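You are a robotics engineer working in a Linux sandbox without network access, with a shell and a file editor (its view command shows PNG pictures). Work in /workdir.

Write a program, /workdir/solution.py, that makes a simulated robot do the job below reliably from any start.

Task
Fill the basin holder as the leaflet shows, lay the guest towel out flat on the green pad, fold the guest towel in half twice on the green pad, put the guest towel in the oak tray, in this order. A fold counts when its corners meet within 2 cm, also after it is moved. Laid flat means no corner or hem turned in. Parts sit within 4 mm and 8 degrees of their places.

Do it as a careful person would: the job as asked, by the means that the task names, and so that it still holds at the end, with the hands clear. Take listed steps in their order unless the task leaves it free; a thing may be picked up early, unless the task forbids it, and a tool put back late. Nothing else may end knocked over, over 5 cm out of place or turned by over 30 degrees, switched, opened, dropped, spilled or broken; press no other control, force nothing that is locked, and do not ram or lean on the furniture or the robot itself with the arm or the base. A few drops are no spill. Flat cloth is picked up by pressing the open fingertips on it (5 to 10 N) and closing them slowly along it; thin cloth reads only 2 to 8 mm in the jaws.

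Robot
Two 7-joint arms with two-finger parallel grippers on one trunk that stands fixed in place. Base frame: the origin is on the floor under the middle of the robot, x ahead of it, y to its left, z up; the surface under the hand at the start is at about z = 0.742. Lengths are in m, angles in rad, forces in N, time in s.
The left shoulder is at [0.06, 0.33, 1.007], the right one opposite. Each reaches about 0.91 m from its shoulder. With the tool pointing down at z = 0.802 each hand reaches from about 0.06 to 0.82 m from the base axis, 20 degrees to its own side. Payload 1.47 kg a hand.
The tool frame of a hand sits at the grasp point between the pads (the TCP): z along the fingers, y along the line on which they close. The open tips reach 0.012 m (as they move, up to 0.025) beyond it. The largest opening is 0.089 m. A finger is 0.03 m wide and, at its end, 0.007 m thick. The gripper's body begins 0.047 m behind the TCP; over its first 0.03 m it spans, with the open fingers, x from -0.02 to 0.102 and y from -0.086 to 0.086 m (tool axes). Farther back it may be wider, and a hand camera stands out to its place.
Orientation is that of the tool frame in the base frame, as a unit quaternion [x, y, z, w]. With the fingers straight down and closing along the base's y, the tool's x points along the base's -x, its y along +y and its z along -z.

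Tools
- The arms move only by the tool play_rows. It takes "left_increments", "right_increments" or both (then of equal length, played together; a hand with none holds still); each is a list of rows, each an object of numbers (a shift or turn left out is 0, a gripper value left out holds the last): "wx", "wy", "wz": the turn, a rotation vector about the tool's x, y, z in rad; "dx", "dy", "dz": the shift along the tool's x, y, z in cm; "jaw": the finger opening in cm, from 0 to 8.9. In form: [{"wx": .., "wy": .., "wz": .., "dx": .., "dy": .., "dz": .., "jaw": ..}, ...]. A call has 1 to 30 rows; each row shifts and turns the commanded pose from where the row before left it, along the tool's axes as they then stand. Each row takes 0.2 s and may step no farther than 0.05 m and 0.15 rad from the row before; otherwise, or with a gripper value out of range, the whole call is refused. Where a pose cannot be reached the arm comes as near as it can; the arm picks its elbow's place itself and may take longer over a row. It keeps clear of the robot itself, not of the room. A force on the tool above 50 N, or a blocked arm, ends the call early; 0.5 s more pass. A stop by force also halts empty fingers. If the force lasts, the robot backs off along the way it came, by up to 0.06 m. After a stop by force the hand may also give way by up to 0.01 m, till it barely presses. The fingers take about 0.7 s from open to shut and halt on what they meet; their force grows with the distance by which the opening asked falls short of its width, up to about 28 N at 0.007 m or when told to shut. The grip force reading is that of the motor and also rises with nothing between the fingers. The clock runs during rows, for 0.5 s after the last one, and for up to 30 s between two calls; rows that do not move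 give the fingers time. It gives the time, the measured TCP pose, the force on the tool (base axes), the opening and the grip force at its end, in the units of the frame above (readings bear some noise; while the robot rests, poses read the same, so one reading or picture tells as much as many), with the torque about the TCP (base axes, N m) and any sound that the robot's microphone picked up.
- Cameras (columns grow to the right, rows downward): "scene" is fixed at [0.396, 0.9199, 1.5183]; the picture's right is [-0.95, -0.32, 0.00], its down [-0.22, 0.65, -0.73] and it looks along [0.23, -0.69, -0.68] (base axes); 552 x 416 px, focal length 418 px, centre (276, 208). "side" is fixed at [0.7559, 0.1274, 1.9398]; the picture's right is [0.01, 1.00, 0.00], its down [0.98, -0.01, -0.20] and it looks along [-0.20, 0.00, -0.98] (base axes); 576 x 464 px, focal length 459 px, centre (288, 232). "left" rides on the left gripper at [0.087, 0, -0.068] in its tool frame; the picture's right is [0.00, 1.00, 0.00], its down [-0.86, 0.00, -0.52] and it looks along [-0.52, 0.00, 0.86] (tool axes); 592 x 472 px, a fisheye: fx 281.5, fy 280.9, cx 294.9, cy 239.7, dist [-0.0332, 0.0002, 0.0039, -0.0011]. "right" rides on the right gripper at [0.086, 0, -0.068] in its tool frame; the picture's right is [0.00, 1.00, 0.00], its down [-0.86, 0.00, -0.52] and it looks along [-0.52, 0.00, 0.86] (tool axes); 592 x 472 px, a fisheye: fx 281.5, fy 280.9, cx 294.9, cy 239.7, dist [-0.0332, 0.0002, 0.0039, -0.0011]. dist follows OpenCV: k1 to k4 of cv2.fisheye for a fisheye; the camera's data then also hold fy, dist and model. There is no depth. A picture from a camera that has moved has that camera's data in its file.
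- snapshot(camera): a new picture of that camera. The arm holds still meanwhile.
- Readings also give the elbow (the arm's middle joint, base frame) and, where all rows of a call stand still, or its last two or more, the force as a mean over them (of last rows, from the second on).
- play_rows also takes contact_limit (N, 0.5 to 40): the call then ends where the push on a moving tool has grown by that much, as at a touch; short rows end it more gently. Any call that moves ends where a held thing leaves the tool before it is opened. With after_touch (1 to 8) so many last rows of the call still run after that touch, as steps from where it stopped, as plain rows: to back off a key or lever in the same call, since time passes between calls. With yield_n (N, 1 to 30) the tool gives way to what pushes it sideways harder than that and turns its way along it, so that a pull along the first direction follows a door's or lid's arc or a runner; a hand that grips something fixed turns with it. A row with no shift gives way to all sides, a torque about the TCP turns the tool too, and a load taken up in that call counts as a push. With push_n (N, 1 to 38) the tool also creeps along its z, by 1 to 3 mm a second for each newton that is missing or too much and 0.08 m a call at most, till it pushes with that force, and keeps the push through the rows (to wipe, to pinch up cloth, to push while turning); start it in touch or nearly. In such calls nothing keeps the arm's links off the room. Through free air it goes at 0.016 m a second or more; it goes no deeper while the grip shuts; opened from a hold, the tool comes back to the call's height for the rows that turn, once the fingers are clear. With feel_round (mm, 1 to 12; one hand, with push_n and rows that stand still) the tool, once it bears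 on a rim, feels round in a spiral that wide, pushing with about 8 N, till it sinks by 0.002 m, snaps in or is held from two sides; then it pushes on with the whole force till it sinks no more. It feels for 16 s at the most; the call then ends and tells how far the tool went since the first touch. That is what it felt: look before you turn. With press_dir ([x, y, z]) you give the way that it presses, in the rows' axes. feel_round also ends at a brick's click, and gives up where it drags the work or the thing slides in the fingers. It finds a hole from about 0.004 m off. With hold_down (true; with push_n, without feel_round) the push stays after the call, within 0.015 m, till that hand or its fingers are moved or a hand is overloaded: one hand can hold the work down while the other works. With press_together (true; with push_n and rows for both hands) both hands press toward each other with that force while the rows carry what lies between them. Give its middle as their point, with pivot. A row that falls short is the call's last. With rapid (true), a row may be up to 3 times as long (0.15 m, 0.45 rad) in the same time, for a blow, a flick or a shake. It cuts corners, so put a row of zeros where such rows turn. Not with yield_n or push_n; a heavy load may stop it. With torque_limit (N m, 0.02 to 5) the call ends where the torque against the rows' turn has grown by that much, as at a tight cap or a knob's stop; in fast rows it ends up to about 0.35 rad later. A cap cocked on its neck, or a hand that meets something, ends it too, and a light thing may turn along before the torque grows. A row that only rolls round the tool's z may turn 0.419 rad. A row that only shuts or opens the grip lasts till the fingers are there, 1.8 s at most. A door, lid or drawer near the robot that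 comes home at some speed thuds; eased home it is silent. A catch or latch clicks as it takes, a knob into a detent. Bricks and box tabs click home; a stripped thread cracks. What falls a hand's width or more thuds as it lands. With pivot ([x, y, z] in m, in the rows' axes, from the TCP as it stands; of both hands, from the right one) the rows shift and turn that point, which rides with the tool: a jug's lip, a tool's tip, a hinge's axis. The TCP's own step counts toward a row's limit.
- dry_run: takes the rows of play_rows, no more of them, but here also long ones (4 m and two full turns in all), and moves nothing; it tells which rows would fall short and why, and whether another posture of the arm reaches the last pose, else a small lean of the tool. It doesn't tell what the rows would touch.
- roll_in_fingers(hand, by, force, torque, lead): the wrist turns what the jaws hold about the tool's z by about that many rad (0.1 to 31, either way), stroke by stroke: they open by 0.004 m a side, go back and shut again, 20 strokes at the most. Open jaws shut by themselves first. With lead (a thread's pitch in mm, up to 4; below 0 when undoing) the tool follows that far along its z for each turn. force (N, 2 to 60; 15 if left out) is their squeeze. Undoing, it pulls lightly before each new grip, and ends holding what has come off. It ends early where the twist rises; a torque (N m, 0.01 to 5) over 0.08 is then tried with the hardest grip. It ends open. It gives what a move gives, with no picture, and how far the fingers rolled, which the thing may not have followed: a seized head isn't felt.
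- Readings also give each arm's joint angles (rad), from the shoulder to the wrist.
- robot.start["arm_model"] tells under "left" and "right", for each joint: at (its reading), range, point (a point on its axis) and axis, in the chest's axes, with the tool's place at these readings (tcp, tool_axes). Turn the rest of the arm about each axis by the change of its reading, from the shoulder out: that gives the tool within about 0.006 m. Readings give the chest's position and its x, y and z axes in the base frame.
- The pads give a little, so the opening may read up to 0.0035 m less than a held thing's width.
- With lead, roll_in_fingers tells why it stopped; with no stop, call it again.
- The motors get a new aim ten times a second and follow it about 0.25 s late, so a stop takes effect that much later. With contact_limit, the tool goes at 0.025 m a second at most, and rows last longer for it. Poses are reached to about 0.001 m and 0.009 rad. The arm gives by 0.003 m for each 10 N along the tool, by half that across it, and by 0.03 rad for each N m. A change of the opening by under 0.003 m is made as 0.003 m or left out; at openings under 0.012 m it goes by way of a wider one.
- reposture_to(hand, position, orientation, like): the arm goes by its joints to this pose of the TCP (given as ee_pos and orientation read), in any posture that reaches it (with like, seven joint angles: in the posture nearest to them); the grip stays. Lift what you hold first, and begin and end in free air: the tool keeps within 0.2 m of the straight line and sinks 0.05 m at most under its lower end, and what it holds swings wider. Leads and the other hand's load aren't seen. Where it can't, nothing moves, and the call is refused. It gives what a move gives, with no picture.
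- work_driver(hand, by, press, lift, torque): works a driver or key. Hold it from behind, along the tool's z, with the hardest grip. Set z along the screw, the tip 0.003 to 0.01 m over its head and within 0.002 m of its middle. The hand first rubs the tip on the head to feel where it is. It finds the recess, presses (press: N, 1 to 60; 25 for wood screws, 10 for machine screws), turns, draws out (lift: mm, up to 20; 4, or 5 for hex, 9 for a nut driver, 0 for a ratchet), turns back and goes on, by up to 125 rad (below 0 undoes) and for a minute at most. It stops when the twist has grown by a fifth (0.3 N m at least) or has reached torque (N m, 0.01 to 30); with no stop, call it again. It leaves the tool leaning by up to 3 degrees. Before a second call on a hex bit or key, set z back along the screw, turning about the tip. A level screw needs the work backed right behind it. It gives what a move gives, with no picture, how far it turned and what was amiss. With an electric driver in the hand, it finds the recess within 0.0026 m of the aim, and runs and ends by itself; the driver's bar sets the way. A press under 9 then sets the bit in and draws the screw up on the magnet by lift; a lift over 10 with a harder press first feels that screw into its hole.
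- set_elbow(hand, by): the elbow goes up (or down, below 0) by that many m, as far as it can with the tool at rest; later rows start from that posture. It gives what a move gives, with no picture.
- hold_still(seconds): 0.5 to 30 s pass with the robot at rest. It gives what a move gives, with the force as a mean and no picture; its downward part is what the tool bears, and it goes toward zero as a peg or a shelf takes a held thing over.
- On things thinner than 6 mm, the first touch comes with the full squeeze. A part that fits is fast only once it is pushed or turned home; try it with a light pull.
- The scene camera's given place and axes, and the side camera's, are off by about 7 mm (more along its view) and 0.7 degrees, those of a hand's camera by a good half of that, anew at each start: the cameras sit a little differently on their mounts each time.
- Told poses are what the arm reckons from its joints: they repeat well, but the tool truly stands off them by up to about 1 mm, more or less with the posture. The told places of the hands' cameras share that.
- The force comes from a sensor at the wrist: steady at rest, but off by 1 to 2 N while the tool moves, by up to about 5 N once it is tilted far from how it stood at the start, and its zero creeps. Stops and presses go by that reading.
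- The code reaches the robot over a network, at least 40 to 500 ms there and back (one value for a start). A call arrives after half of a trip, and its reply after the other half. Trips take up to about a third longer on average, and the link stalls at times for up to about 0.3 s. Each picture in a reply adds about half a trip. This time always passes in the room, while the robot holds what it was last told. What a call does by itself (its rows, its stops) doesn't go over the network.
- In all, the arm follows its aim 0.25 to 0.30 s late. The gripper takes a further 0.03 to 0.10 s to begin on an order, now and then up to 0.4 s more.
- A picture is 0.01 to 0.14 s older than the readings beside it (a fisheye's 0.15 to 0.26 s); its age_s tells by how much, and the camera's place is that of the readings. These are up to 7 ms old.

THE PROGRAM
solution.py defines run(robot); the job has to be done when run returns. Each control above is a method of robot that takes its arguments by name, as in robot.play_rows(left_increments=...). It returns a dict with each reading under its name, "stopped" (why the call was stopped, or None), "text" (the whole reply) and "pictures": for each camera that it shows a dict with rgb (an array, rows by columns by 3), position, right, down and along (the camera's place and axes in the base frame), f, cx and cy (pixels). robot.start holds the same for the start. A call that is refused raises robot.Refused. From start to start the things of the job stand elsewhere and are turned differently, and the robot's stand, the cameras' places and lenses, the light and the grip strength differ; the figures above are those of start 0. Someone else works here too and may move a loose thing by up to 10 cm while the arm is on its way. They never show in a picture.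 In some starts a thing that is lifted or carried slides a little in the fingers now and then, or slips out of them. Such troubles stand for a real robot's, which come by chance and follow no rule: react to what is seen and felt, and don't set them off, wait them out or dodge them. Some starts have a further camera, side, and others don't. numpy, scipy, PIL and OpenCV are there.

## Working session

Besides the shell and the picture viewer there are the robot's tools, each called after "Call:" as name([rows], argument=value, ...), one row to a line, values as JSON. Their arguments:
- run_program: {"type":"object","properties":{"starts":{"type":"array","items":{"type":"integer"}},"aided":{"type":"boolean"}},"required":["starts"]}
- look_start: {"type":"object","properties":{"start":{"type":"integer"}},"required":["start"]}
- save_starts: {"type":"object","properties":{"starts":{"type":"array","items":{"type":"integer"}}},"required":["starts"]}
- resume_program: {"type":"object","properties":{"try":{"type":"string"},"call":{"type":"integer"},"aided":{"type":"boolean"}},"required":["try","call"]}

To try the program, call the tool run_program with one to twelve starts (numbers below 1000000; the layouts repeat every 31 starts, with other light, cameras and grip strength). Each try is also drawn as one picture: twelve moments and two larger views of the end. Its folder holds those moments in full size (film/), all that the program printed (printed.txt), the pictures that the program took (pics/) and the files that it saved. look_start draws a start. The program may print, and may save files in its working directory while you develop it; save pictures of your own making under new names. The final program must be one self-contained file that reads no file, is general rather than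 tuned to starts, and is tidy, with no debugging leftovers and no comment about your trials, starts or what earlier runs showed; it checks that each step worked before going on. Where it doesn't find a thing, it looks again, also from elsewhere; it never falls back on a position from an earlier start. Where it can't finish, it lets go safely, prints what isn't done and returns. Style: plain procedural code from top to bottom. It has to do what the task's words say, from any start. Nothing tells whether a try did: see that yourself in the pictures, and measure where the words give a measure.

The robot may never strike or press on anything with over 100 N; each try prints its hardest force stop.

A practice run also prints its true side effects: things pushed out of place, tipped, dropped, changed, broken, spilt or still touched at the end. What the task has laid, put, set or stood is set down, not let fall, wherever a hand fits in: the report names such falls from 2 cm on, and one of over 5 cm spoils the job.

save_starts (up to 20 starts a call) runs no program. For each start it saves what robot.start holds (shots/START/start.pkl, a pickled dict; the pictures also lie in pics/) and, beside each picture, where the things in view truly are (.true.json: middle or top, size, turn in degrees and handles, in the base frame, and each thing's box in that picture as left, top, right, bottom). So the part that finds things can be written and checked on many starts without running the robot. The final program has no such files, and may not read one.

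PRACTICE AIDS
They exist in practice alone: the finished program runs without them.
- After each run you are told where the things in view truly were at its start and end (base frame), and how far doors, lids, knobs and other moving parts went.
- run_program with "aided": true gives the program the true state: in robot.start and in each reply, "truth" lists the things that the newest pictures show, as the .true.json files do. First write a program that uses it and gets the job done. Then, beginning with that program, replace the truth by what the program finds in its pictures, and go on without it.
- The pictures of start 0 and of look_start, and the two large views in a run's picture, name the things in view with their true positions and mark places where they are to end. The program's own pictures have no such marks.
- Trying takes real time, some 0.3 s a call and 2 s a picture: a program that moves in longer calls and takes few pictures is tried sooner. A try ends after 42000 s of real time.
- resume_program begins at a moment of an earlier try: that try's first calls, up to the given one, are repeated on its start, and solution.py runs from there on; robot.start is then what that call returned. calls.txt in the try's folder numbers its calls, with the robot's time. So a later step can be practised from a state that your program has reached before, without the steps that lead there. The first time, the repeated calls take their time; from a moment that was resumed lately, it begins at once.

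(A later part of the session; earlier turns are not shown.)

```bash
cd /workdir; cat dev/p0_head* dev/p1_motion*
```

```text
"""Fill the basin holder, lay the guest towel flat, fold it twice and put it in the oak tray."""
import cv2
import numpy as np
from scipy import ndimage
from scipy.optimize import least_squares
from scipy.spatial.transform import Rotation

HANDS = ("left", "right")
OTHER = {"left": "right", "right": "left"}
SIDE = {"left": 1.0, "right": -1.0}
UP = np.array([0.0, 0.0, 1.0])

# Sizes of the things, in m.
TABLE_Z = 0.740
PAD_Z = 0.742
PAD_HALF = np.array([0.225, 0.255])
TOWEL_LONG, TOWEL_SHORT, LAYER = 0.437, 0.277, 0.006
STRIP, PACKET = 0.145, 0.222  # the towel's width after the first fold, and its length after the second

# The rigid things, in frames at the middle of their feet, with z up and x along the holder.
#   size: along x, y and z.  rings: radius and height of the foot, of the body's upper end and of the top.
#   tint: red and blue against the pad's green, and how far they may stray.  label: the heights of a pale band.
#   socket, bore: its place along the holder and that hole's size.  grip: where the pads hold it, over its foot.
HOLDER, BEAKER, SOAP, TRAY = "basin holder", "tooth beaker", "wrapped soap", "oak tray"
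BOTTLE = dict(size=(0.03, 0.03, 0.083), rings=((0.015, 0.002), (0.015, 0.058), (0.01, 0.083)), label=(0.024, 0.05),
              bore=0.0317, grip=0.05)
WOOD = (0.44, -0.16, 0.13, 0.17)
THINGS = {
    "toothbrush tube": dict(size=(0.02, 0.02, 0.1), rings=((0.009, 0.002), (0.0096, 0.096), (0.0096, 0.097)),
                            tint=(0.38, -0.75, 0.16, 0.5), label=(0.06, 0.064), socket=-0.1028, bore=0.0198, grip=0.07),
    BEAKER: dict(size=(0.056, 0.056, 0.085), rings=((0.026, 0.002), (0.028, 0.085), (0.026, 0.085)),
                 tint=(0.265, 0.12, 0.06, 0.065), socket=-0.0518, bore=0.0538, grip=0.062),
    "mouthwash bottle": dict(BOTTLE, tint=(-0.2, 0.38, 0.25, 0.18), socket=0.0021),
    "hand cream bottle": dict(BOTTLE, tint=(0.53, 0.2, 0.16, 0.12), socket=0.05),
    SOAP: dict(size=(0.018, 0.05, 0.045), tint=(0.09, -0.01, 0.065, 0.1), label=(0.023, 0.04), socket=0.0962,
               bore=(0.0196, 0.0515), grip=0.04),
    HOLDER: dict(size=(0.243, 0.072, 0.03), tint=WOOD),
    TRAY: dict(size=(0.33, 0.215, 0.028), tint=WOOD),
}
PARTS = list(THINGS)[:5]  # in the leaflet's order
SOCKET_FLOOR = 0.009

# What the program has learnt so far: the last readings, the commanded poses, the things' places.
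known = {}


class Trouble(Exception):
    """A step did not work."""


# ---------------------------------------------------------------- geometry

def unit(v):
    v = np.asarray(v, float)
    return v / (np.linalg.norm(v) + 1e-12)


def wrap(angle):
    return (angle + np.pi) % (2 * np.pi) - np.pi


def bearing(v):
    return np.arctan2(v[1], v[0])


def heading(angle):
    return np.array([np.cos(angle), np.sin(angle)])


def across(v):
    """The level vector a quarter turn to the left of v."""
    return np.array([-v[1], v[0]])


def at(xy, z):
    return np.array([xy[0], xy[1], z], float)


def spin(vector):
    return Rotation.from_rotvec(np.asarray(vector, float)).as_matrix()


def turn_between(a, b):
    return Rotation.from_matrix(a.T @ b).as_rotvec()


def tool(yaw, lean=0.0, towards=None):
    """Tool axes: fingers down, camera on the side of yaw, the tips leaning to the bearing given."""
    c, s = np.cos(yaw), np.sin(yaw)
    towards = yaw if towards is None else towards
    return spin(-lean * at(across(heading(towards)), 0)) @ np.array([[c, s, 0], [s, -c, 0], [0, 0, -1.0]])


def tip_reach(opening):
    """How far the fingertips stand beyond the TCP at this opening."""
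    return np.sqrt(0.055 ** 2 - (opening / 2 - 0.009) ** 2) - 0.030


# ---------------------------------------------------------------- the arms

def shoulder(hand):
    return known["chest"] + known["chest_axes"] @ known["model"][hand]["point"][0]


def outward(hand, point):
    return bearing(np.asarray(point)[:2] - shoulder(hand)[:2])


def stretch_of(hand, point, axes):
    """How far from the shoulder the wrist has to be for this pose; the arm spans 0.649 m."""
    wrist = point - 0.247 * axes[:, 2] - shoulder(hand)
    along = wrist @ axes[:, 2]
    return np.hypot(along, np.linalg.norm(wrist - along * axes[:, 2]) - 0.076)


def in_reach(hand, point, axes):
    return stretch_of(hand, point, axes) < 0.636


def leaning(hand, point, yaw, least=0.0):
    """The pose at this point that leans outward no more than the reach asks for."""
    for lean in np.arange(least, 1.4, 0.04):
        axes = tool(yaw, lean, outward(hand, point))
        if stretch_of(hand, point, axes) < 0.62:
            break
    return np.asarray(point, float), axes


def easy_yaw(hand, point, yaw):
    """Of yaw and its opposite, the one with the last joint nearer to the middle of its range."""
    out = outward(hand, point)
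    return out + wrap(2 * (yaw - out)) / 2


def forward(hand, joints):
    """The TCP, the tool axes, and the joints' points and axes at these joint angles."""
    model = known["model"][hand]
    turn, shift, points, axes = known["chest_axes"], known["chest"], [], []
    for point, axis, angle in zip(np.array(model["point"]), model["axis"], np.subtract(joints, model["at"])):
        points.append(turn @ point + shift)
        axes.append(turn @ unit(axis))
        step = spin(unit(axis) * angle)
        shift, turn = shift + turn @ (point - step @ point), turn @ step
    return turn @ model["tcp"] + shift, turn @ np.array(model["tool_axes"]).T, np.array(points), np.array(axes)


def inverse(hand, point, axes, joints=None):
    """Joint angles for a pose, elbow up unless others are given to begin from; None if out of reach."""
    model = known["model"][hand]
    low, high = np.array(model["range"]).T
    if joints is None:
        out = outward(hand, point)
        joints = np.array([out * model["axis"][0][2], 0.2, 0, 1.6, 0, 1.3, SIDE[hand] * wrap(bearing(axes[:, 0]) - out)])
    for _ in range(60):
        tcp, now, points, pivots = forward(hand, joints)
        miss = np.r_[point - tcp, 0.3 * now @ turn_between(now, axes)]
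        if np.linalg.norm(miss) < 5e-4:
            return joints
        slope = np.r_[np.cross(pivots, tcp - points).T, 0.3 * pivots.T]
        step = slope.T @ np.linalg.solve(slope @ slope.T + 1e-4 * np.eye(6), miss)
        joints = np.clip(joints + step * min(1, 0.3 / np.abs(step).max()), low + 0.05, high - 0.05)
    return None


def pose(hand):
    reply = known["reply"]
    return np.array(reply[hand + "_ee_pos"], float), Rotation.from_quat(reply[hand + "_orientation"]).as_matrix()


def opening(hand):
    return known["reply"][hand + "_opening"]


def force(hand):
    return np.array(known["reply"][hand + "_force"], float)


def call(control, **arguments):
    reply = getattr(known["robot"], control)(**arguments)
    if "left_ee_pos" in reply:
        known["reply"] = reply
    dbg_reply(control, reply)  #DBG
    return reply


def rows_along(poses, costs, count, ease):
    """So many rows that lead through the poses; costs is the running length of the way in rows."""
    share = np.arange(1, count + 1) / count
    if ease:
        share = share - 0.6 * np.sin(2 * np.pi * share) / (2 * np.pi)
    rows, (point, axes) = [], poses[0]
    for cost in share * costs[-1]:
        leg = min(np.searchsorted(costs, cost, "right"), len(poses) - 1)
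        part = (cost - costs[leg - 1]) / (costs[leg] - costs[leg - 1])
        (p0, a0), (p1, a1) = poses[leg - 1], poses[leg]
        next_point, next_axes = p0 + part * (p1 - p0), a0 @ spin(part * turn_between(a0, a1))
        values = np.r_[100 * axes.T @ (next_point - point), turn_between(axes, next_axes)]
        rows.append(dict(zip(("dx", "dy", "dz", "wx", "wy", "wz"), values.tolist())))
        point, axes = next_point, next_axes
    return rows


def play(rows, **options):
    """Play each hand's rows together. Tells whether they all ran."""
    for first in range(0, len(next(iter(rows.values()))), 30):
        reply = call("play_rows", **{hand + "_increments": part[first:first + 30] for hand, part in rows.items()}, **options)
        if reply["stopped"] or "out of reach" in reply["text"]:
            known["aim"].update({hand: pose(hand) for hand in rows})
            return False
    return True


def roll_of(hand, point, axes):
    """About the last joint's angle in this pose: 0 with the camera on the far side."""
    out = outward(hand, point)
    upright = Rotation.align_vectors([-UP], [axes[:, 2]])[0].as_matrix() @ axes
    return wrap(bearing(upright[:, 0]) - out)


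def move(ways, speed=0.24, jaw=None, ease=False, rest=0, **options):
    """Lead each hand through its way, a list of points or (point, axes). Tells whether they all arrived."""
    plans = {}
    for hand, way in ways.items():
        poses = [known["aim"][hand]]
        for stop in way:
            stop = stop if isinstance(stop, tuple) else (np.asarray(stop, float), poses[-1][1])
            rolls = roll_of(hand, *poses[-1]), roll_of(hand, *stop)
            if abs(rolls[0] - rolls[1]) > 2.2:
                middle = (poses[-1][0] + stop[0]) / 2
                poses.append(leaning(hand, middle, outward(hand, middle) + np.mean(rolls)))
            poses.append(stop)
        legs = [max(np.linalg.norm(b[0] - a[0]) / (0.2 * speed), np.linalg.norm(turn_between(a[1], b[1])) / 0.145, 1e-6)
                for a, b in zip(poses, poses[1:])]
        plans[hand] = poses, np.r_[0, np.cumsum(legs)]
    count = int(np.ceil(max(costs[-1] for _, costs in plans.values()) * (1.6 if ease else 1)))
    rows = {hand: rows_along(*plan, count, ease) + [{"dz": 0.0}] * rest for hand, plan in plans.items()}
    if jaw is not None:
        for hand in rows:
            rows[hand][0]["jaw"] = 100.0 * jaw
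    if not play(rows, **options):
        return False
    for hand, (poses, _) in plans.items():
        astray = np.linalg.norm(pose(hand)[0] - poses[-1][0]) > 0.012
        known["aim"][hand] = pose(hand) if astray else poses[-1]
    return True


def go(ways, **options):
    """A move that has to arrive."""
    if not move(ways, **options):
        raise Trouble("a move was cut short: %s" % (known["reply"]["stopped"] or "out of reach"))


def aimed(hand, shift=0.0):
    return known["aim"][hand][0] + shift


def set_jaws(hands, width):
    play({hand: [{"jaw": 100.0 * width}] for hand in hands})


def reposture(hand, point, axes):
    """Go to a pose by the joints, elbow up."""
    joints = inverse(hand, point, axes)
    if joints is None:
        raise Trouble("no posture for the %s arm" % hand)
    call("reposture_to", hand=hand, position=np.asarray(point, float).tolist(),
         orientation=Rotation.from_matrix(axes).as_quat().tolist(), like=joints.tolist())
    known["aim"][hand] = pose(hand)


def wake(robot):
    start = robot.start
    known.clear()
    known.update(robot=robot, reply=start, model=start["arm_model"], chest=np.array(start["chest position"], float),
                 chest_axes=np.array(start["chest axes"], float).T, mount={}, tint={}, frames={}, seated=[])
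    known["aim"] = {hand: pose(hand) for hand in HANDS}
```

```bash
cd /workdir; cat dev/p4_towel.py
```

```text
# ---------------------------------------------------------------- seeing the towel

def towel_colour(view):
    strength = view["red"] + view["blue"]
    core = ndimage.binary_opening(view["free"] & (strength > 0.72) & (view["blue"] > 0.3), iterations=2)
    return ndimage.binary_propagation(core, mask=view["free"] & (strength > 0.5) & (view["blue"] > 0.2))


def towel_cells(views, z):
    """The cells of the table's map at the height z that are towel in a view and bare in none."""
    cloth, bare = np.zeros(CELLS.shape[:2], bool), np.zeros(CELLS.shape[:2], bool)
    for view in views:
        pixels, mask = project(view, on_z(CELLS, z)), towel_colour(view)
        cloth |= sample(mask, pixels) > 0.5
        bare |= sample(view["free"] & ~mask & (view["light"] > 4.0), pixels) > 0.5
    return ndimage.binary_fill_holes(largest(ndimage.binary_opening(cloth & ~bare, iterations=1)))


def lookout(hand, middle):
    """The pose from which this hand's camera sees the table round middle."""
    return at(middle + [0, SIDE[hand] * 0.21], 0.98), tool(-SIDE[hand] * np.pi / 2, 0.42)


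def survey(hands=HANDS, middle=None, layers=1):
    """Raise the hands given, look at the towel with them, and give its cells."""
    middle = known["spot"] if middle is None else middle
    rise(hands)
    go({hand: [lookout(hand, middle)] for hand in hands}, jaw=WIDE, rest=2)
    cells = towel_cells([look(hand) for hand in hands], PAD_Z + (layers - 0.3) * LAYER)
    dbg_map(cells)  #DBG
    return cells


def outline_of(cells):
    """The outline of these cells, anticlockwise, as points one cell apart."""
    if cells.sum() * CELL ** 2 < 0.005:
        raise Trouble("the towel is not in view")
    line = max(cv2.findContours(cells.astype(np.uint8), cv2.RETR_EXTERNAL, cv2.CHAIN_APPROX_NONE)[0], key=len)[:, 0]
    line = ndimage.gaussian_filter1d(CELLS[line[:, 1], line[:, 0]], 1.2, axis=0, mode="wrap")
    if cv2.contourArea(line.astype(np.float32), oriented=True) < 0:
        line = line[::-1]
    run = np.r_[0, np.cumsum(np.linalg.norm(np.diff(line, axis=0), axis=1))]
    return np.stack([np.interp(np.arange(0, run[-1], CELL), run, line[:, k]) for k in (0, 1)], -1)


def tips_of(cells):
    """The outline's corners: each one's place, its angle, and the ways and straight lengths of its two edges."""
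    line = outline_of(cells)
    forth, back = np.roll(line, -10, 0) - line, np.roll(line, 10, 0) - line
    angles = (bearing(back.T) - bearing(forth.T)) % (2 * np.pi)
    tips = []
    for index in np.flatnonzero((angles < 2.35) & (angles == ndimage.minimum_filter1d(angles, 17, mode="wrap"))):
        tip, feet = {"place": line[index]}, []
        for name, sense in (("forth", 1), ("back", -1)):
            edge = line[(index + sense * np.arange(3, 100)) % len(line)]
            tip[name] = unit(edge[12:20].mean(0) - edge[:6].mean(0))
            off = np.abs((edge - edge[:20].mean(0)) @ across(tip[name])) > 0.004 + 0.25 * CELL * np.arange(len(edge))
            tip[name + "_length"] = CELL * (3 + np.argmax(np.r_[off, True]))
            feet.append(edge[:6].mean(0) @ across(tip[name]) - sense * CELL / 2)
        meeting = np.linalg.lstsq([across(tip["forth"]), across(tip["back"])], feet, rcond=None)[0]
        if np.linalg.norm(meeting - tip["place"]) < 0.01:
            tip["place"] = meeting
        tip["angle"] = (bearing(tip["back"]) - bearing(tip["forth"])) % (2 * np.pi)
        tip["inward"] = heading(bearing(tip["forth"]) + tip["angle"] / 2)
        tips.append(tip)
    return tips


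def squareness(tip):
    """From 0 to 1: how much a tip looks like a corner of the cloth."""
    return np.exp(-((tip["angle"] - np.pi / 2) / 0.5) ** 2) * min(1, min(tip["forth_length"], tip["back_length"]) / 0.05)


def rectangle_of(cells):
    """The middle of the cells' bounding rectangle, the way of its long side (leftward) and its two lengths."""
    middle, size, degrees = cv2.minAreaRect(outline_of(cells).astype(np.float32))
    way = heading(np.radians(degrees + (90 if size[0] < size[1] else 0)))
    return np.array(middle), way * np.sign(way[1]), max(size) + CELL, min(size) + CELL


def corners_of(cells, along):
    """The outline's four corners, by hand and by sense: 1 for the far ones, -1 for the near ones."""
    line = np.r_[outline_of(cells), np.reshape([tip["place"] for tip in tips_of(cells)], (-1, 2))]
    return {(hand, sense): line[np.argmax(line @ (SIDE[hand] * along - sense * across(along)))]
            for hand in HANDS for sense in (1, -1)}


def breadths(cells, way):
    """How broad the cells are across this way, strip by strip, leaving out both ends."""
    run = CELLS[cells] @ way
    inner = np.arange(run.min() + 0.04, run.max() - 0.04, 0.01)
    return np.array([np.maximum(0, 1 - np.abs(run - middle) / 0.012).sum() for middle in inner]) * CELL ** 2 / 0.012


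def lies_flat(cells):
    """Whether the towel has its full length and width everywhere, which no turned corner or hem leaves it."""
    _, along, long, short = rectangle_of(cells)
    if long < TOWEL_LONG - 0.02 or short < TOWEL_SHORT - 0.02:
        return False
    corners = corners_of(cells, along)
    lengths = [np.linalg.norm(corners["left", sense] - corners["right", sense]) for sense in (1, -1)]
    widths = [np.linalg.norm(corners[hand, 1] - corners[hand, -1]) for hand in HANDS]
    dbg("flat?", np.array(lengths), np.array(widths), np.array([breadths(cells, across(along)).min(), breadths(cells, along).min()]), np.array([long, short]))  #DBG
    return (min(*lengths, *breadths(cells, across(along))) > TOWEL_LONG - 0.012
            and min(*widths, *breadths(cells, along)) > TOWEL_SHORT - 0.011)


def on_pad(cells):
    return (np.abs(pad_local(CELLS[cells])) < PAD_HALF + 0.008).all()


# ---------------------------------------------------------------- handling cloth

PINCH, HEM_PINCH = 0.06, 0.045  # the openings from which cloth is pinched at a tip, and at a hem
INSET = 0.021  # how far from a corner its hem is pinched
SPRING = 0.043  # how far beyond the fingers a pinched hem comes down
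TIPS = 0.024  # how far the shut fingertips stand beyond the TCP


def holds_cloth(hand):
    return 0.0012 < opening(hand) < 0.04


def standing(hand, place, axes, width):
    """The pose with the fingertips at this place, or None. Beyond the upright reach it leans, along the pads' faces."""
    sense = np.sign(axes[:2, 0] @ heading(outward(hand, place)))
    for lean in sense * np.arange(0, 1.1, 0.05):
        leant = axes @ spin([0, lean, 0])
        point = place - tip_reach(width) * leant[:, 2] + 0.014 * leant[:, 0] * np.clip(lean / 0.1, -1, 1)
        if in_reach(hand, point, leant):
            lowest = at(point, point[2] - place[2] + PAD_Z + 0.003), leant
            return (point, leant) if clearance(placed(lowest, hand_points(width))) > 0.002 else None
    return None


def pinch(poses, width, sweeps):
    """Press the open fingertips down from these poses and shut them slowly, each hand shifting by its sweep meanwhile.

    Tells whether they all hold cloth."""
    go({hand: [(at(point, max(point[2] + 0.02, min(aimed(hand)[2], 0.88))), axes)] for hand, (point, axes) in poses.items()},
       jaw=width, rest=1)
    go({hand: [point + 0.012 * UP, point] for hand, (point, _) in poses.items()}, speed=0.15)
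    rows, widths = {}, np.arange(width, 0.001, -0.0036)[1:]
    for hand, (_, axes) in poses.items():
        dx, dy, _ = (100 * axes.T @ at(sweeps[hand], 0) / len(widths)).tolist()
        rows[hand] = [dict(dx=dx + 0.06 * (-1) ** k, dy=dy, jaw=100 * float(now) * (now > 0.012)) for k, now in enumerate(widths)]
    play({hand: [{"dz": 0.0}] * 3 + part + [{"dz": 0.0}] * 2 for hand, part in rows.items()}, push_n=7.0)
    known["aim"].update({hand: pose(hand) for hand in poses})
    dbg_state("shut", list(poses))  #DBG
    move({hand: [aimed(hand, 0.02 * UP)] for hand in poses}, speed=0.1)
    if not all(holds_cloth(hand) for hand in poses): dbg("MISSED", list(poses))  #DBG
    return all(holds_cloth(hand) for hand in poses)


def top_pose(hand, cells, point, yaw, layers):
    """The pose nearest to a point that has both fingertips on the cloth, or None."""
    places = CELLS[cells & (np.linalg.norm(CELLS - point, axis=-1) < 0.09)]
    feet = np.array([a * heading(yaw) + b * across(heading(yaw))
                     for a in (-0.013, 0, 0.013) for b in (-PINCH / 2 - 0.006, 0, PINCH / 2 + 0.006)])
    misses = (~cells[cell_of(places[:, None] + feet)]).sum(1)
    place = places[np.argmin(0.02 * misses + np.linalg.norm(places - point, axis=1))]
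    return standing(hand, at(place, PAD_Z + 0.014 + layers * LAYER), tool(yaw), PINCH)


def hem_pose(hand, point, inward, yaw, width=HEM_PINCH, layers=1):
    """The pose with one fingertip on the pad just outside a hem and the other on the cloth, or None."""
    thickness = layers * (LAYER - 0.0005)
    tilt = np.arcsin(thickness / width)
    place = at(point + inward * (width / 2 * np.cos(tilt) - 0.003), PAD_Z + thickness / 2 + 0.008)
    return standing(hand, place, tool(yaw, tilt, bearing(inward)), width)


def pinch_hems(grips, width=HEM_PINCH, layers=1):
    """Pinch the hem at each hand's (point, way inward, yaw): the outer finger sweeps it against the inner one."""
    poses = {hand: hem_pose(hand, *grip, width, layers) for hand, grip in grips.items()}
    if None in poses.values():
        raise Trouble("a hem of the towel is out of reach")
    if not pinch(poses, width, {hand: grip[1] * width / 2 for hand, grip in grips.items()}):
        raise Trouble("a pinch caught no cloth")


def pinch_tip(hand, cells, tips):
    """Pinch the first of these tips that the hand can get at, in one way after the other. Gives how far in the hold is."""
    for tip in tips:
        place, inward = tip["place"], tip["inward"]
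        yaw = easy_yaw(hand, place, bearing(across(inward)))
        ways = [(hem_pose(hand, place, inward, yaw, PINCH, 1.3), inward * PINCH / 2),
                (top_pose(hand, cells, place, outward(hand, place), 2), np.zeros(2)),
                (hem_pose(hand, place, inward, yaw, PINCH, 2.6), inward * PINCH / 2)]
        for way, sweep in ways:
            dbg("tip", place, round(tip["angle"], 2), way and way[0], sweep)  #DBG
            if way and pinch({hand: way}, PINCH, {hand: sweep}):
                return 0.01 + np.linalg.norm(way[0][:2] + 0.7 * sweep - place)
    raise Trouble("no tip of the towel could be pinched")


def corner_grip(hand, corner, edge, sense):
    """The grip on the hem that runs from this corner along edge; sense is 1 for a far hem and -1 for a near one."""
    return corner + INSET * edge, -SIDE[hand] * sense * across(edge), bearing(edge)


def carry(ways, **options):
    """A move with the towel in these hands."""
    go(ways, **options)
    if not all(holds_cloth(hand) for hand in ways):
        raise Trouble("the towel slipped out of the fingers")


def both_ends(middle, span):
    return {hand: middle + SIDE[hand] * known["along"] * span / 2 for hand in HANDS}


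def draw_taut(most):
    """Draw the hands apart till the cloth between them pulls, up to the span given. Gives the span."""
    along = at(known["along"], 0)
    more = most - (aimed("left") - aimed("right")) @ along
    move({hand: [aimed(hand, SIDE[hand] * along * more / 2)] for hand in HANDS}, speed=0.025, contact_limit=2.5)
    dbg_state("taut")  #DBG
    if not all(holds_cloth(hand) for hand in HANDS):
        raise Trouble("the towel slipped out of the fingers")
    return (aimed("left") - aimed("right")) @ along


def hang_and_lay(middle, full, yaws, way, z):
    """Hang the towel taut between the hands, which hold it about full apart, and lay it down behind them.

    They move along way and end on both sides of middle, at the height z. Gives how far apart they are."""
    hang = TOWEL_SHORT - SPRING + 0.006
    starts = both_ends(middle - way * (hang + 0.07), full - 0.035)
    carry({hand: [aimed(hand, 0.03 * UP), leaning(hand, at(starts[hand], PAD_Z + TIPS + hang + 0.03), yaws[hand])]
           for hand in HANDS}, speed=0.2, rest=2)
    span = draw_taut(full + 0.015)
    carry({hand: [leaning(hand, at(end - 0.03 * way, z + 0.03), yaws[hand]), leaning(hand, at(end, z), yaws[hand])]
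           for hand, end in both_ends(middle, span - 0.003).items()}, speed=0.14)
    dbg_state("laid %.3f of %.3f" % (span, full))  #DBG
    return span


def sweep_off(hands, way):
    """Let go of pinched hems, and brush them out along way."""
    set_jaws(hands, 0.022)
    go({hand: [aimed(hand, at(0.02 * way, 0))] for hand in hands}, jaw=0.06, speed=0.05)
    move({hand: [aimed(hand, at(0.045 * way, 0)), aimed(hand, at(0.055 * way, 0.04))] for hand in hands}, speed=0.08)


def let_go():
    """Put down on the pad whatever cloth the hands hold, and open them."""
    known["aim"] = {hand: pose(hand) for hand in HANDS}
    high = [hand for hand in HANDS if holds_cloth(hand) and aimed(hand)[2] > 0.83]
    ends = both_ends(known["spot"] - 0.1 * known["far"], 0.28)
    ways = {hand: [leaning(hand, at(ends[hand], 0.815), bearing(known["aim"][hand][1][:, 0]))] for hand in high}
    if len(high) == 1:
        clear = OTHER[high[0]]
        set_jaws([clear], 0.05)
        rise([clear])
        ways[clear] = [parked(clear)]
    if high:
        move(ways, speed=0.15)
    set_jaws(HANDS, 0.05)


def parked(hand):
    """A pose that is out of the other hand's way."""
    return at(pad_point(0, 0) * [0, 1] + [0.45, SIDE[hand] * 0.42], 1.02), tool(-SIDE[hand] * np.pi / 2)


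# ---------------------------------------------------------------- laying the towel flat

def inward_yaws():
    return {hand: bearing(-SIDE[hand] * known["along"]) for hand in HANDS}


def lay_long_edge(insets, yaws, sense):
    """Lay the towel on its spot by the long edge in the hands, which goes to the far side if sense is 1."""
    way = sense * known["far"]
    middle = known["spot"] + way * (TOWEL_SHORT / 2 - SPRING) + known["along"] * (insets["right"] - insets["left"]) / 2
    hang_and_lay(middle, TOWEL_LONG - insets["left"] - insets["right"], yaws, way, PAD_Z + TIPS + LAYER + 0.01)
    sweep_off(HANDS, way)


def shake_out(cells, swapper):
    """Open a heap: hang it by a tip, then by its diagonal, then by a long edge, for which one hand takes a new hold."""
    spot, along, far = known["spot"], known["along"], known["far"]
    diagonal, middle = np.hypot(TOWEL_LONG, TOWEL_SHORT), CELLS[cells].mean(0)
    go({"left": [parked("left")]})
    insets = {"right": pinch_tip("right", cells, sorted(tips_of(cells), key=lambda tip: (
        0.25 * (tip["place"] - middle) @ along + 0.03 * tip["angle"] - np.linalg.norm(tip["place"] - middle) - 0.04 * squareness(tip))))}

    # Hung by any point, the towel's lowest point is a corner; it is drawn out as the tail of a strip.
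    yaws = {hand: bearing(far) for hand in HANDS}
    line, top = spot - 0.03 * far, PAD_Z + diagonal - insets["right"] + 0.025
    carry({"right": [aimed("right", 0.06 * UP), leaning("right", at(line + 0.08 * along, top - 0.1), yaws["right"]),
                     leaning("right", at(line + 0.1 * along, top), yaws["right"])]}, speed=0.2, rest=2)
    carry({"right": [leaning("right", at(line - 0.37 * along, 0.92), yaws["right"])]}, speed=0.17)
    cells = survey(["left"], line - 0.07 * along)
    tips = sorted(tips_of(cells), key=lambda tip: -tip["place"] @ along - 0.03 * squareness(tip))
    insets["left"] = pinch_tip("left", cells, tips[:1])

    # Laid down by its diagonal, the towel shows its other two corners.
    full = diagonal - insets["right"] - insets["left"] - 0.006
    middle = spot - 0.12 * far + (0.16 - full / 2) * along
    hang_and_lay(middle, full, yaws, -far, 0.81)
    end = aimed(swapper)[:2]
    set_jaws([swapper], 0.03)
    cells = survey([swapper], middle + 0.12 * far + 0.05 * SIDE[swapper] * along)
    tips = [tip for tip in tips_of(cells) if 0 < SIDE[swapper] * (end - tip["place"]) @ along < 0.24 and (tip["place"] - end) @ far > 0.1]
    if not tips:
        raise Trouble("the towel shows no side corner")
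    tip = max(tips, key=lambda tip: tip["place"] @ far + 0.05 * squareness(tip))
    dbg("side", tip["place"], round(tip["angle"], 2))  #DBG
    grip = corner_grip(swapper, tip["place"], tip["back" if swapper == "left" else "forth"], 1)
    if hem_pose(swapper, *grip):
        pinch_hems({swapper: grip})
        insets[swapper], yaws[swapper] = INSET, inward_yaws()[swapper]
    else:
        insets[swapper] = pinch_tip(swapper, cells, [tip])
    lay_long_edge(insets, yaws, -1)


def long_edge(cells):
    """The grips on the best long edge that has two clean corners, and 1 if it is the far one, else -1; or None."""
    best, best_score = None, 0.25
    tips = tips_of(cells)
    for first in tips:
        for second in tips:
            length, way = np.linalg.norm(second["place"] - first["place"]), unit(second["place"] - first["place"])
            outside = ((CELLS[cells] - first["place"]) @ across(way) < -0.06).mean()
            if not 0.33 < length < TOWEL_LONG + 0.02 or abs(way @ known["along"]) < 0.7 or outside > 0.02:
                continue
            sense = int(np.sign(way @ known["along"]))
            score = np.sqrt(squareness(first) * squareness(second)) * (length / TOWEL_LONG) ** 4
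            score *= max(0, min(first["forth"] @ way, -second["back"] @ way)) * (1 if sense > 0 else 0.6)
            hands = HANDS[::-sense]
            grips = {hands[0]: corner_grip(hands[0], first["place"], first["forth"], sense),
                     hands[1]: corner_grip(hands[1], second["place"], second["back"], sense)}
            if score > best_score and all(hem_pose(hand, *grip) for hand, grip in grips.items()):
                best, best_score = (grips, sense), score
    dbg("long edge", round(best_score, 2), best and (best[1], [g[0] for g in best[0].values()]))  #DBG
    return best


def tray_view():
    """Look down into the tray with the right hand."""
    rise(["right"])
    go({"right": [leaning("right", at(known["frames"][TRAY][0] - [0.08, 0, 0], 0.98), 0.0, 0.3)]}, jaw=WIDE, rest=2)
    return look("right")


def fetch_towel():
    """Look for the towel at the tray, and bring it back to the pad by a pinch in its middle."""
    views = [tray_view()]
    track(TRAY, views)
    cells = towel_cells(views, PAD_Z + 3 * LAYER)
    depth = ndimage.distance_transform_edt(cells) * CELL
    for _ in range(6):
        place = CELLS[np.unravel_index(depth.argmax(), depth.shape)]
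        way = top_pose("right", cells, place, outward("right", place), 7) if depth.max() > 0.02 else None
        if way and pinch({"right": way}, PINCH, {"right": np.zeros(2)}):
            top = PAD_Z + TIPS + TOWEL_LONG
            carry({"right": [leaning("right", at(xy, top), 0.0) for xy in (place, known["spot"] + 0.08 * known["along"])]}, speed=0.2)
            carry({"right": [leaning("right", at(known["spot"] - 0.1 * known["along"], 0.81), 0.0)]}, speed=0.2)
            set_jaws(["right"], 0.05)
            return
        depth[np.linalg.norm(CELLS - place, axis=-1) < 0.03] = 0
    raise Trouble("the towel was not found")


def lay_flat():
    """Bring the towel from any state to lying flat on the pad. Gives its cells."""
    heaps = 0
    for _ in range(12):
        try:
            cells = survey()
            if np.count_nonzero(pad_local(CELLS[cells])[:, 1] > -PAD_HALF[1]) < max(2000, 0.7 * cells.sum()):
                fetch_towel()
                continue
            if lies_flat(cells) and on_pad(cells):
                return cells
            edge = long_edge(cells)
            if edge is None:
                heaps += 1
                shake_out(cells, HANDS[heaps % 3 == 0])
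            else:
                pinch_hems(edge[0])
                lay_long_edge({hand: INSET for hand in HANDS}, inward_yaws(), -edge[1])
        except Trouble as trouble:
            print("Trying again, as", trouble)
            dbg("TROUBLE", trouble)  #DBG
            let_go()
    raise Trouble("the towel does not come to lie flat")


# ---------------------------------------------------------------- folding

# The second fold and the way to the tray push the inner layers out at the corners, and draw the top layer back.
# So the first fold leaves the upper layer a little short at the right end, and the second one goes a little far.
SHORTFALL = {"left": -0.002, "right": 0.008}
OVERREACH = 0.009


def fold_over(holds, way, yaws, layers, apexes):
    """Bring pinched hems over these apexes to these holds, and let them down there."""
    z = PAD_Z + TIPS + 2 * layers * LAYER
    carry({hand: [leaning(hand, apexes[hand], yaws[hand]), leaning(hand, at(hold - 0.025 * way, z + 0.025), yaws[hand]),
                  leaning(hand, at(hold, z + 0.01), yaws[hand])] for hand, hold in holds.items()}, speed=0.12)
    dbg_state("over", list(holds))  #DBG
    sweep_off(list(holds), way)


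def check_size(cells, length, width, slack):
    """Make sure that the folded towel is no bigger than it should be, nor much smaller."""
    _, _, long, short = rectangle_of(cells)
    if not (-0.02 < long - length < slack and -0.012 < short - width < 0.011):
        raise Trouble("the folded towel measures %.3f by %.3f m" % (long, short))


def fold_lengthwise(cells):
    """Fold the flat towel's far edge onto its near edge. Gives the strip's cells."""
    corners = corners_of(cells, known["along"])
    pinch_hems({hand: corner_grip(hand, corners[hand, 1], unit(corners[OTHER[hand], 1] - corners[hand, 1]), 1) for hand in HANDS})
    along = unit(corners["left", -1] - corners["right", -1])
    holds = {hand: corners[hand, -1] - SIDE[hand] * (INSET + SHORTFALL[hand]) * along - (SPRING - 0.003) * across(along)
             for hand in HANDS}
    apexes = {hand: at((aimed(hand)[:2] + hold) / 2, PAD_Z + TIPS + 0.005 + np.linalg.norm(aimed(hand)[:2] - hold) / 2)
              for hand, hold in holds.items()}
    fold_over(holds, across(along), {hand: bearing(-SIDE[hand] * along) for hand in HANDS}, 1, apexes)
    cells = survey(layers=2)
    dbg_fold("fold1", cells)  #DBG
    check_size(cells, TOWEL_LONG, STRIP, 0.02)
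    return cells


def end_of(cells, hand, along):
    """At this hand's end of a folded towel: the corner where the hems meet, and the way from there along the end."""
    line = outline_of(cells)
    run, side = SIDE[hand] * line @ along, -line @ across(along)
    near = run > run.max() - 0.07
    low, high = side[near].min(), side[near].max()
    end = line[near & (side > low + 0.015) & (side < high - 0.025)]
    hem = line[near & (run < run.max() - 0.025) & (side < (low + high) / 2)]
    if len(end) < 10 or len(hem) < 5:
        raise Trouble("the towel's end is not seen")
    slope, offset = np.polyfit(-end @ across(along), end @ along, 1)
    low = np.median(-hem @ across(along))
    return (offset + slope * low) * along - low * across(along), unit(slope * along - across(along))


def corner_view(cells, along, floor):
    """Look at the twice folded towel's four corners from the side; its open end lies toward along."""
    corner, edge = end_of(cells, "left", along)
    axes = tool(bearing(across(along)), 0.6, bearing(-across(along)))
    point = at(corner + 0.05 * (across(along) - along), floor + 0.093)
    rise(["right"])
    go({"left": [parked("left")], "right": [(point + 0.09 * UP, axes)]}, jaw=WIDE)
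    go({"right": [point]}, speed=0.12, rest=3)
    view = look("right")
    dbg("corner_view", [corner.tolist(), along.tolist(), floor, _D["n"]])  #DBG
    go({"right": [point + 0.09 * UP]})
    return view


def fold_across(cells):
    """Fold the strip's right end onto its left end, after drawing that end clear of the holder. Gives the new cells."""
    along, from_corner = rectangle_of(cells)[1], 0.06
    corner, edge = end_of(cells, "right", along)
    pinch_hems({"right": (corner + from_corner * edge, across(edge), bearing(edge))}, 0.05, 2)
    height = TOWEL_LONG / 2 - 0.02
    top = aimed("right")[:2] - along * max(0, known["spot"][1] - 0.04)
    carry({"right": [(at(top, PAD_Z + TIPS + height), tool(bearing(-across(along))))]}, speed=0.1)
    cells = survey(["left"], top + 0.25 * along, 2)
    corner, edge = end_of(cells, "left", along)
    dbg("tail", corner, edge, top)  #DBG
    along = unit(corner + from_corner * edge - top)
    hold = corner + from_corner * edge + (OVERREACH - SPRING) * along
    go({"left": [parked("left")]})
    fold_over({"right": hold}, along, {"right": bearing(edge)}, 2, {"right": at(hold - 0.18 * along, PAD_Z + TIPS + height - 0.01)})
    cells = survey(layers=4)
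    dbg_fold("fold2", cells)  #DBG
    check_size(cells, PACKET, STRIP, 0.018)
    corner_view(cells, rectangle_of(cells)[1], PAD_Z)
    return cells


# ---------------------------------------------------------------- the tray

def find_tray():
    """Look for the tray to the right of the pad, from more and more places."""
    views = []
    for x, y, yaw in ((-0.04, -0.42, 1.57), (-0.1, -0.36, 0.0), (0.0, -0.5, 0.8), (-0.12, -0.28, -0.8)):
        rise(["right"])
        go({"right": [leaning("right", at(pad_point(x, y), 1.0), yaw, 0.2)]}, rest=2)
        views.append(look("right"))
        frame = locate(TRAY, views, cells_near(pad_point(0, -0.42), 0.36)) if len(views) > 1 else None
        if frame:
            return note(TRAY, frame)
    raise Trouble("the tray was not found")


def put_in_tray(cells):
    """Take the folded towel by its open end, hang it over the tray and lay it in there."""
    _, along, long, short = rectangle_of(cells)
    corner, edge = end_of(cells, "left", along)
    from_corner, floor, width = 0.055, TABLE_Z + 0.006, 0.06
    width = (0.06, 0.072)[int(known["spot"][0] * 1e6 + _D.get("cycle", 0)) % 2]; dbg("== width", width)  #DBG
    go({"right": [(at(corner + from_corner * edge - 0.03 * along, 0.92), tool(bearing(edge)))]})
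    pinch_hems({"right": (corner + from_corner * edge + 0.004 * along, -across(edge), bearing(edge))}, width, 4)
    if opening("right") < 0.0105:
        raise Trouble("the fingers hold only some of the towel's layers")
    carry({"right": [(aimed("right", at(-0.08 * along, 0.1)), tool(bearing(edge))), aimed("right", at(-0.1 * along, 0.2))]}, speed=0.15)
    for _ in range(3):
        middle, axes = known["frames"][TRAY]
        way = axes[:2, 0] * np.sign(axes[0, 0])
        hold = middle[:2] + way * (long / 2 - width + 0.005) + across(way) * (short / 2 - from_corner - 0.006)
        yaw = bearing(-across(way))
        carry({"right": [leaning("right", at(hold - 0.19 * way, floor + TIPS + 0.2), yaw)]}, speed=0.15, rest=3)
        if (track(TRAY, [look("right")]) or 0.0) < 0.015:
            break
    z = floor + TIPS + 4 * LAYER
    carry({"right": [leaning("right", at(hold - 0.03 * way, z + 0.035), yaw), leaning("right", at(hold, z + 0.008), yaw)]}, speed=0.12)
    dbg_state("laid", ["right"])  #DBG
    set_jaws(["right"], 0.03)
    go({"right": [aimed("right", at(0.026 * way, 0))]}, jaw=0.085, speed=0.05)
    go({"right": [aimed("right", 0.06 * UP)]}, speed=0.1)

    views = [tray_view()]
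    track(TRAY, views)
    cells = towel_cells(views, floor + 3.7 * LAYER)
    dbg_map(cells); dbg_fold("tray", cells)  #DBG
    check_size(cells, PACKET, STRIP, 0.018)
    if gap_to(TRAY, known["frames"][TRAY], on_z(CELLS[cells], floor)).min() < -0.001:
        raise Trouble("the towel lies on the tray's rim")
    along = rectangle_of(cells)[1]
    corner_view(cells, along * np.sign(along @ way), floor)


def choose_spot():
    """Where on the pad the towel is to lie: within reach, and clear of the holder."""
    known["along"], known["far"] = pad_axes()[:, 1], pad_axes()[:, 0]
    room = holder_side(known["frames"][HOLDER]) - 0.025 - TOWEL_LONG / 2 if HOLDER in known["frames"] else 0.0
    known["spot"] = pad_point(np.clip(0.55 - known["pad"][0], -0.07, 0.02), np.clip(room, -0.032, -0.005))
```

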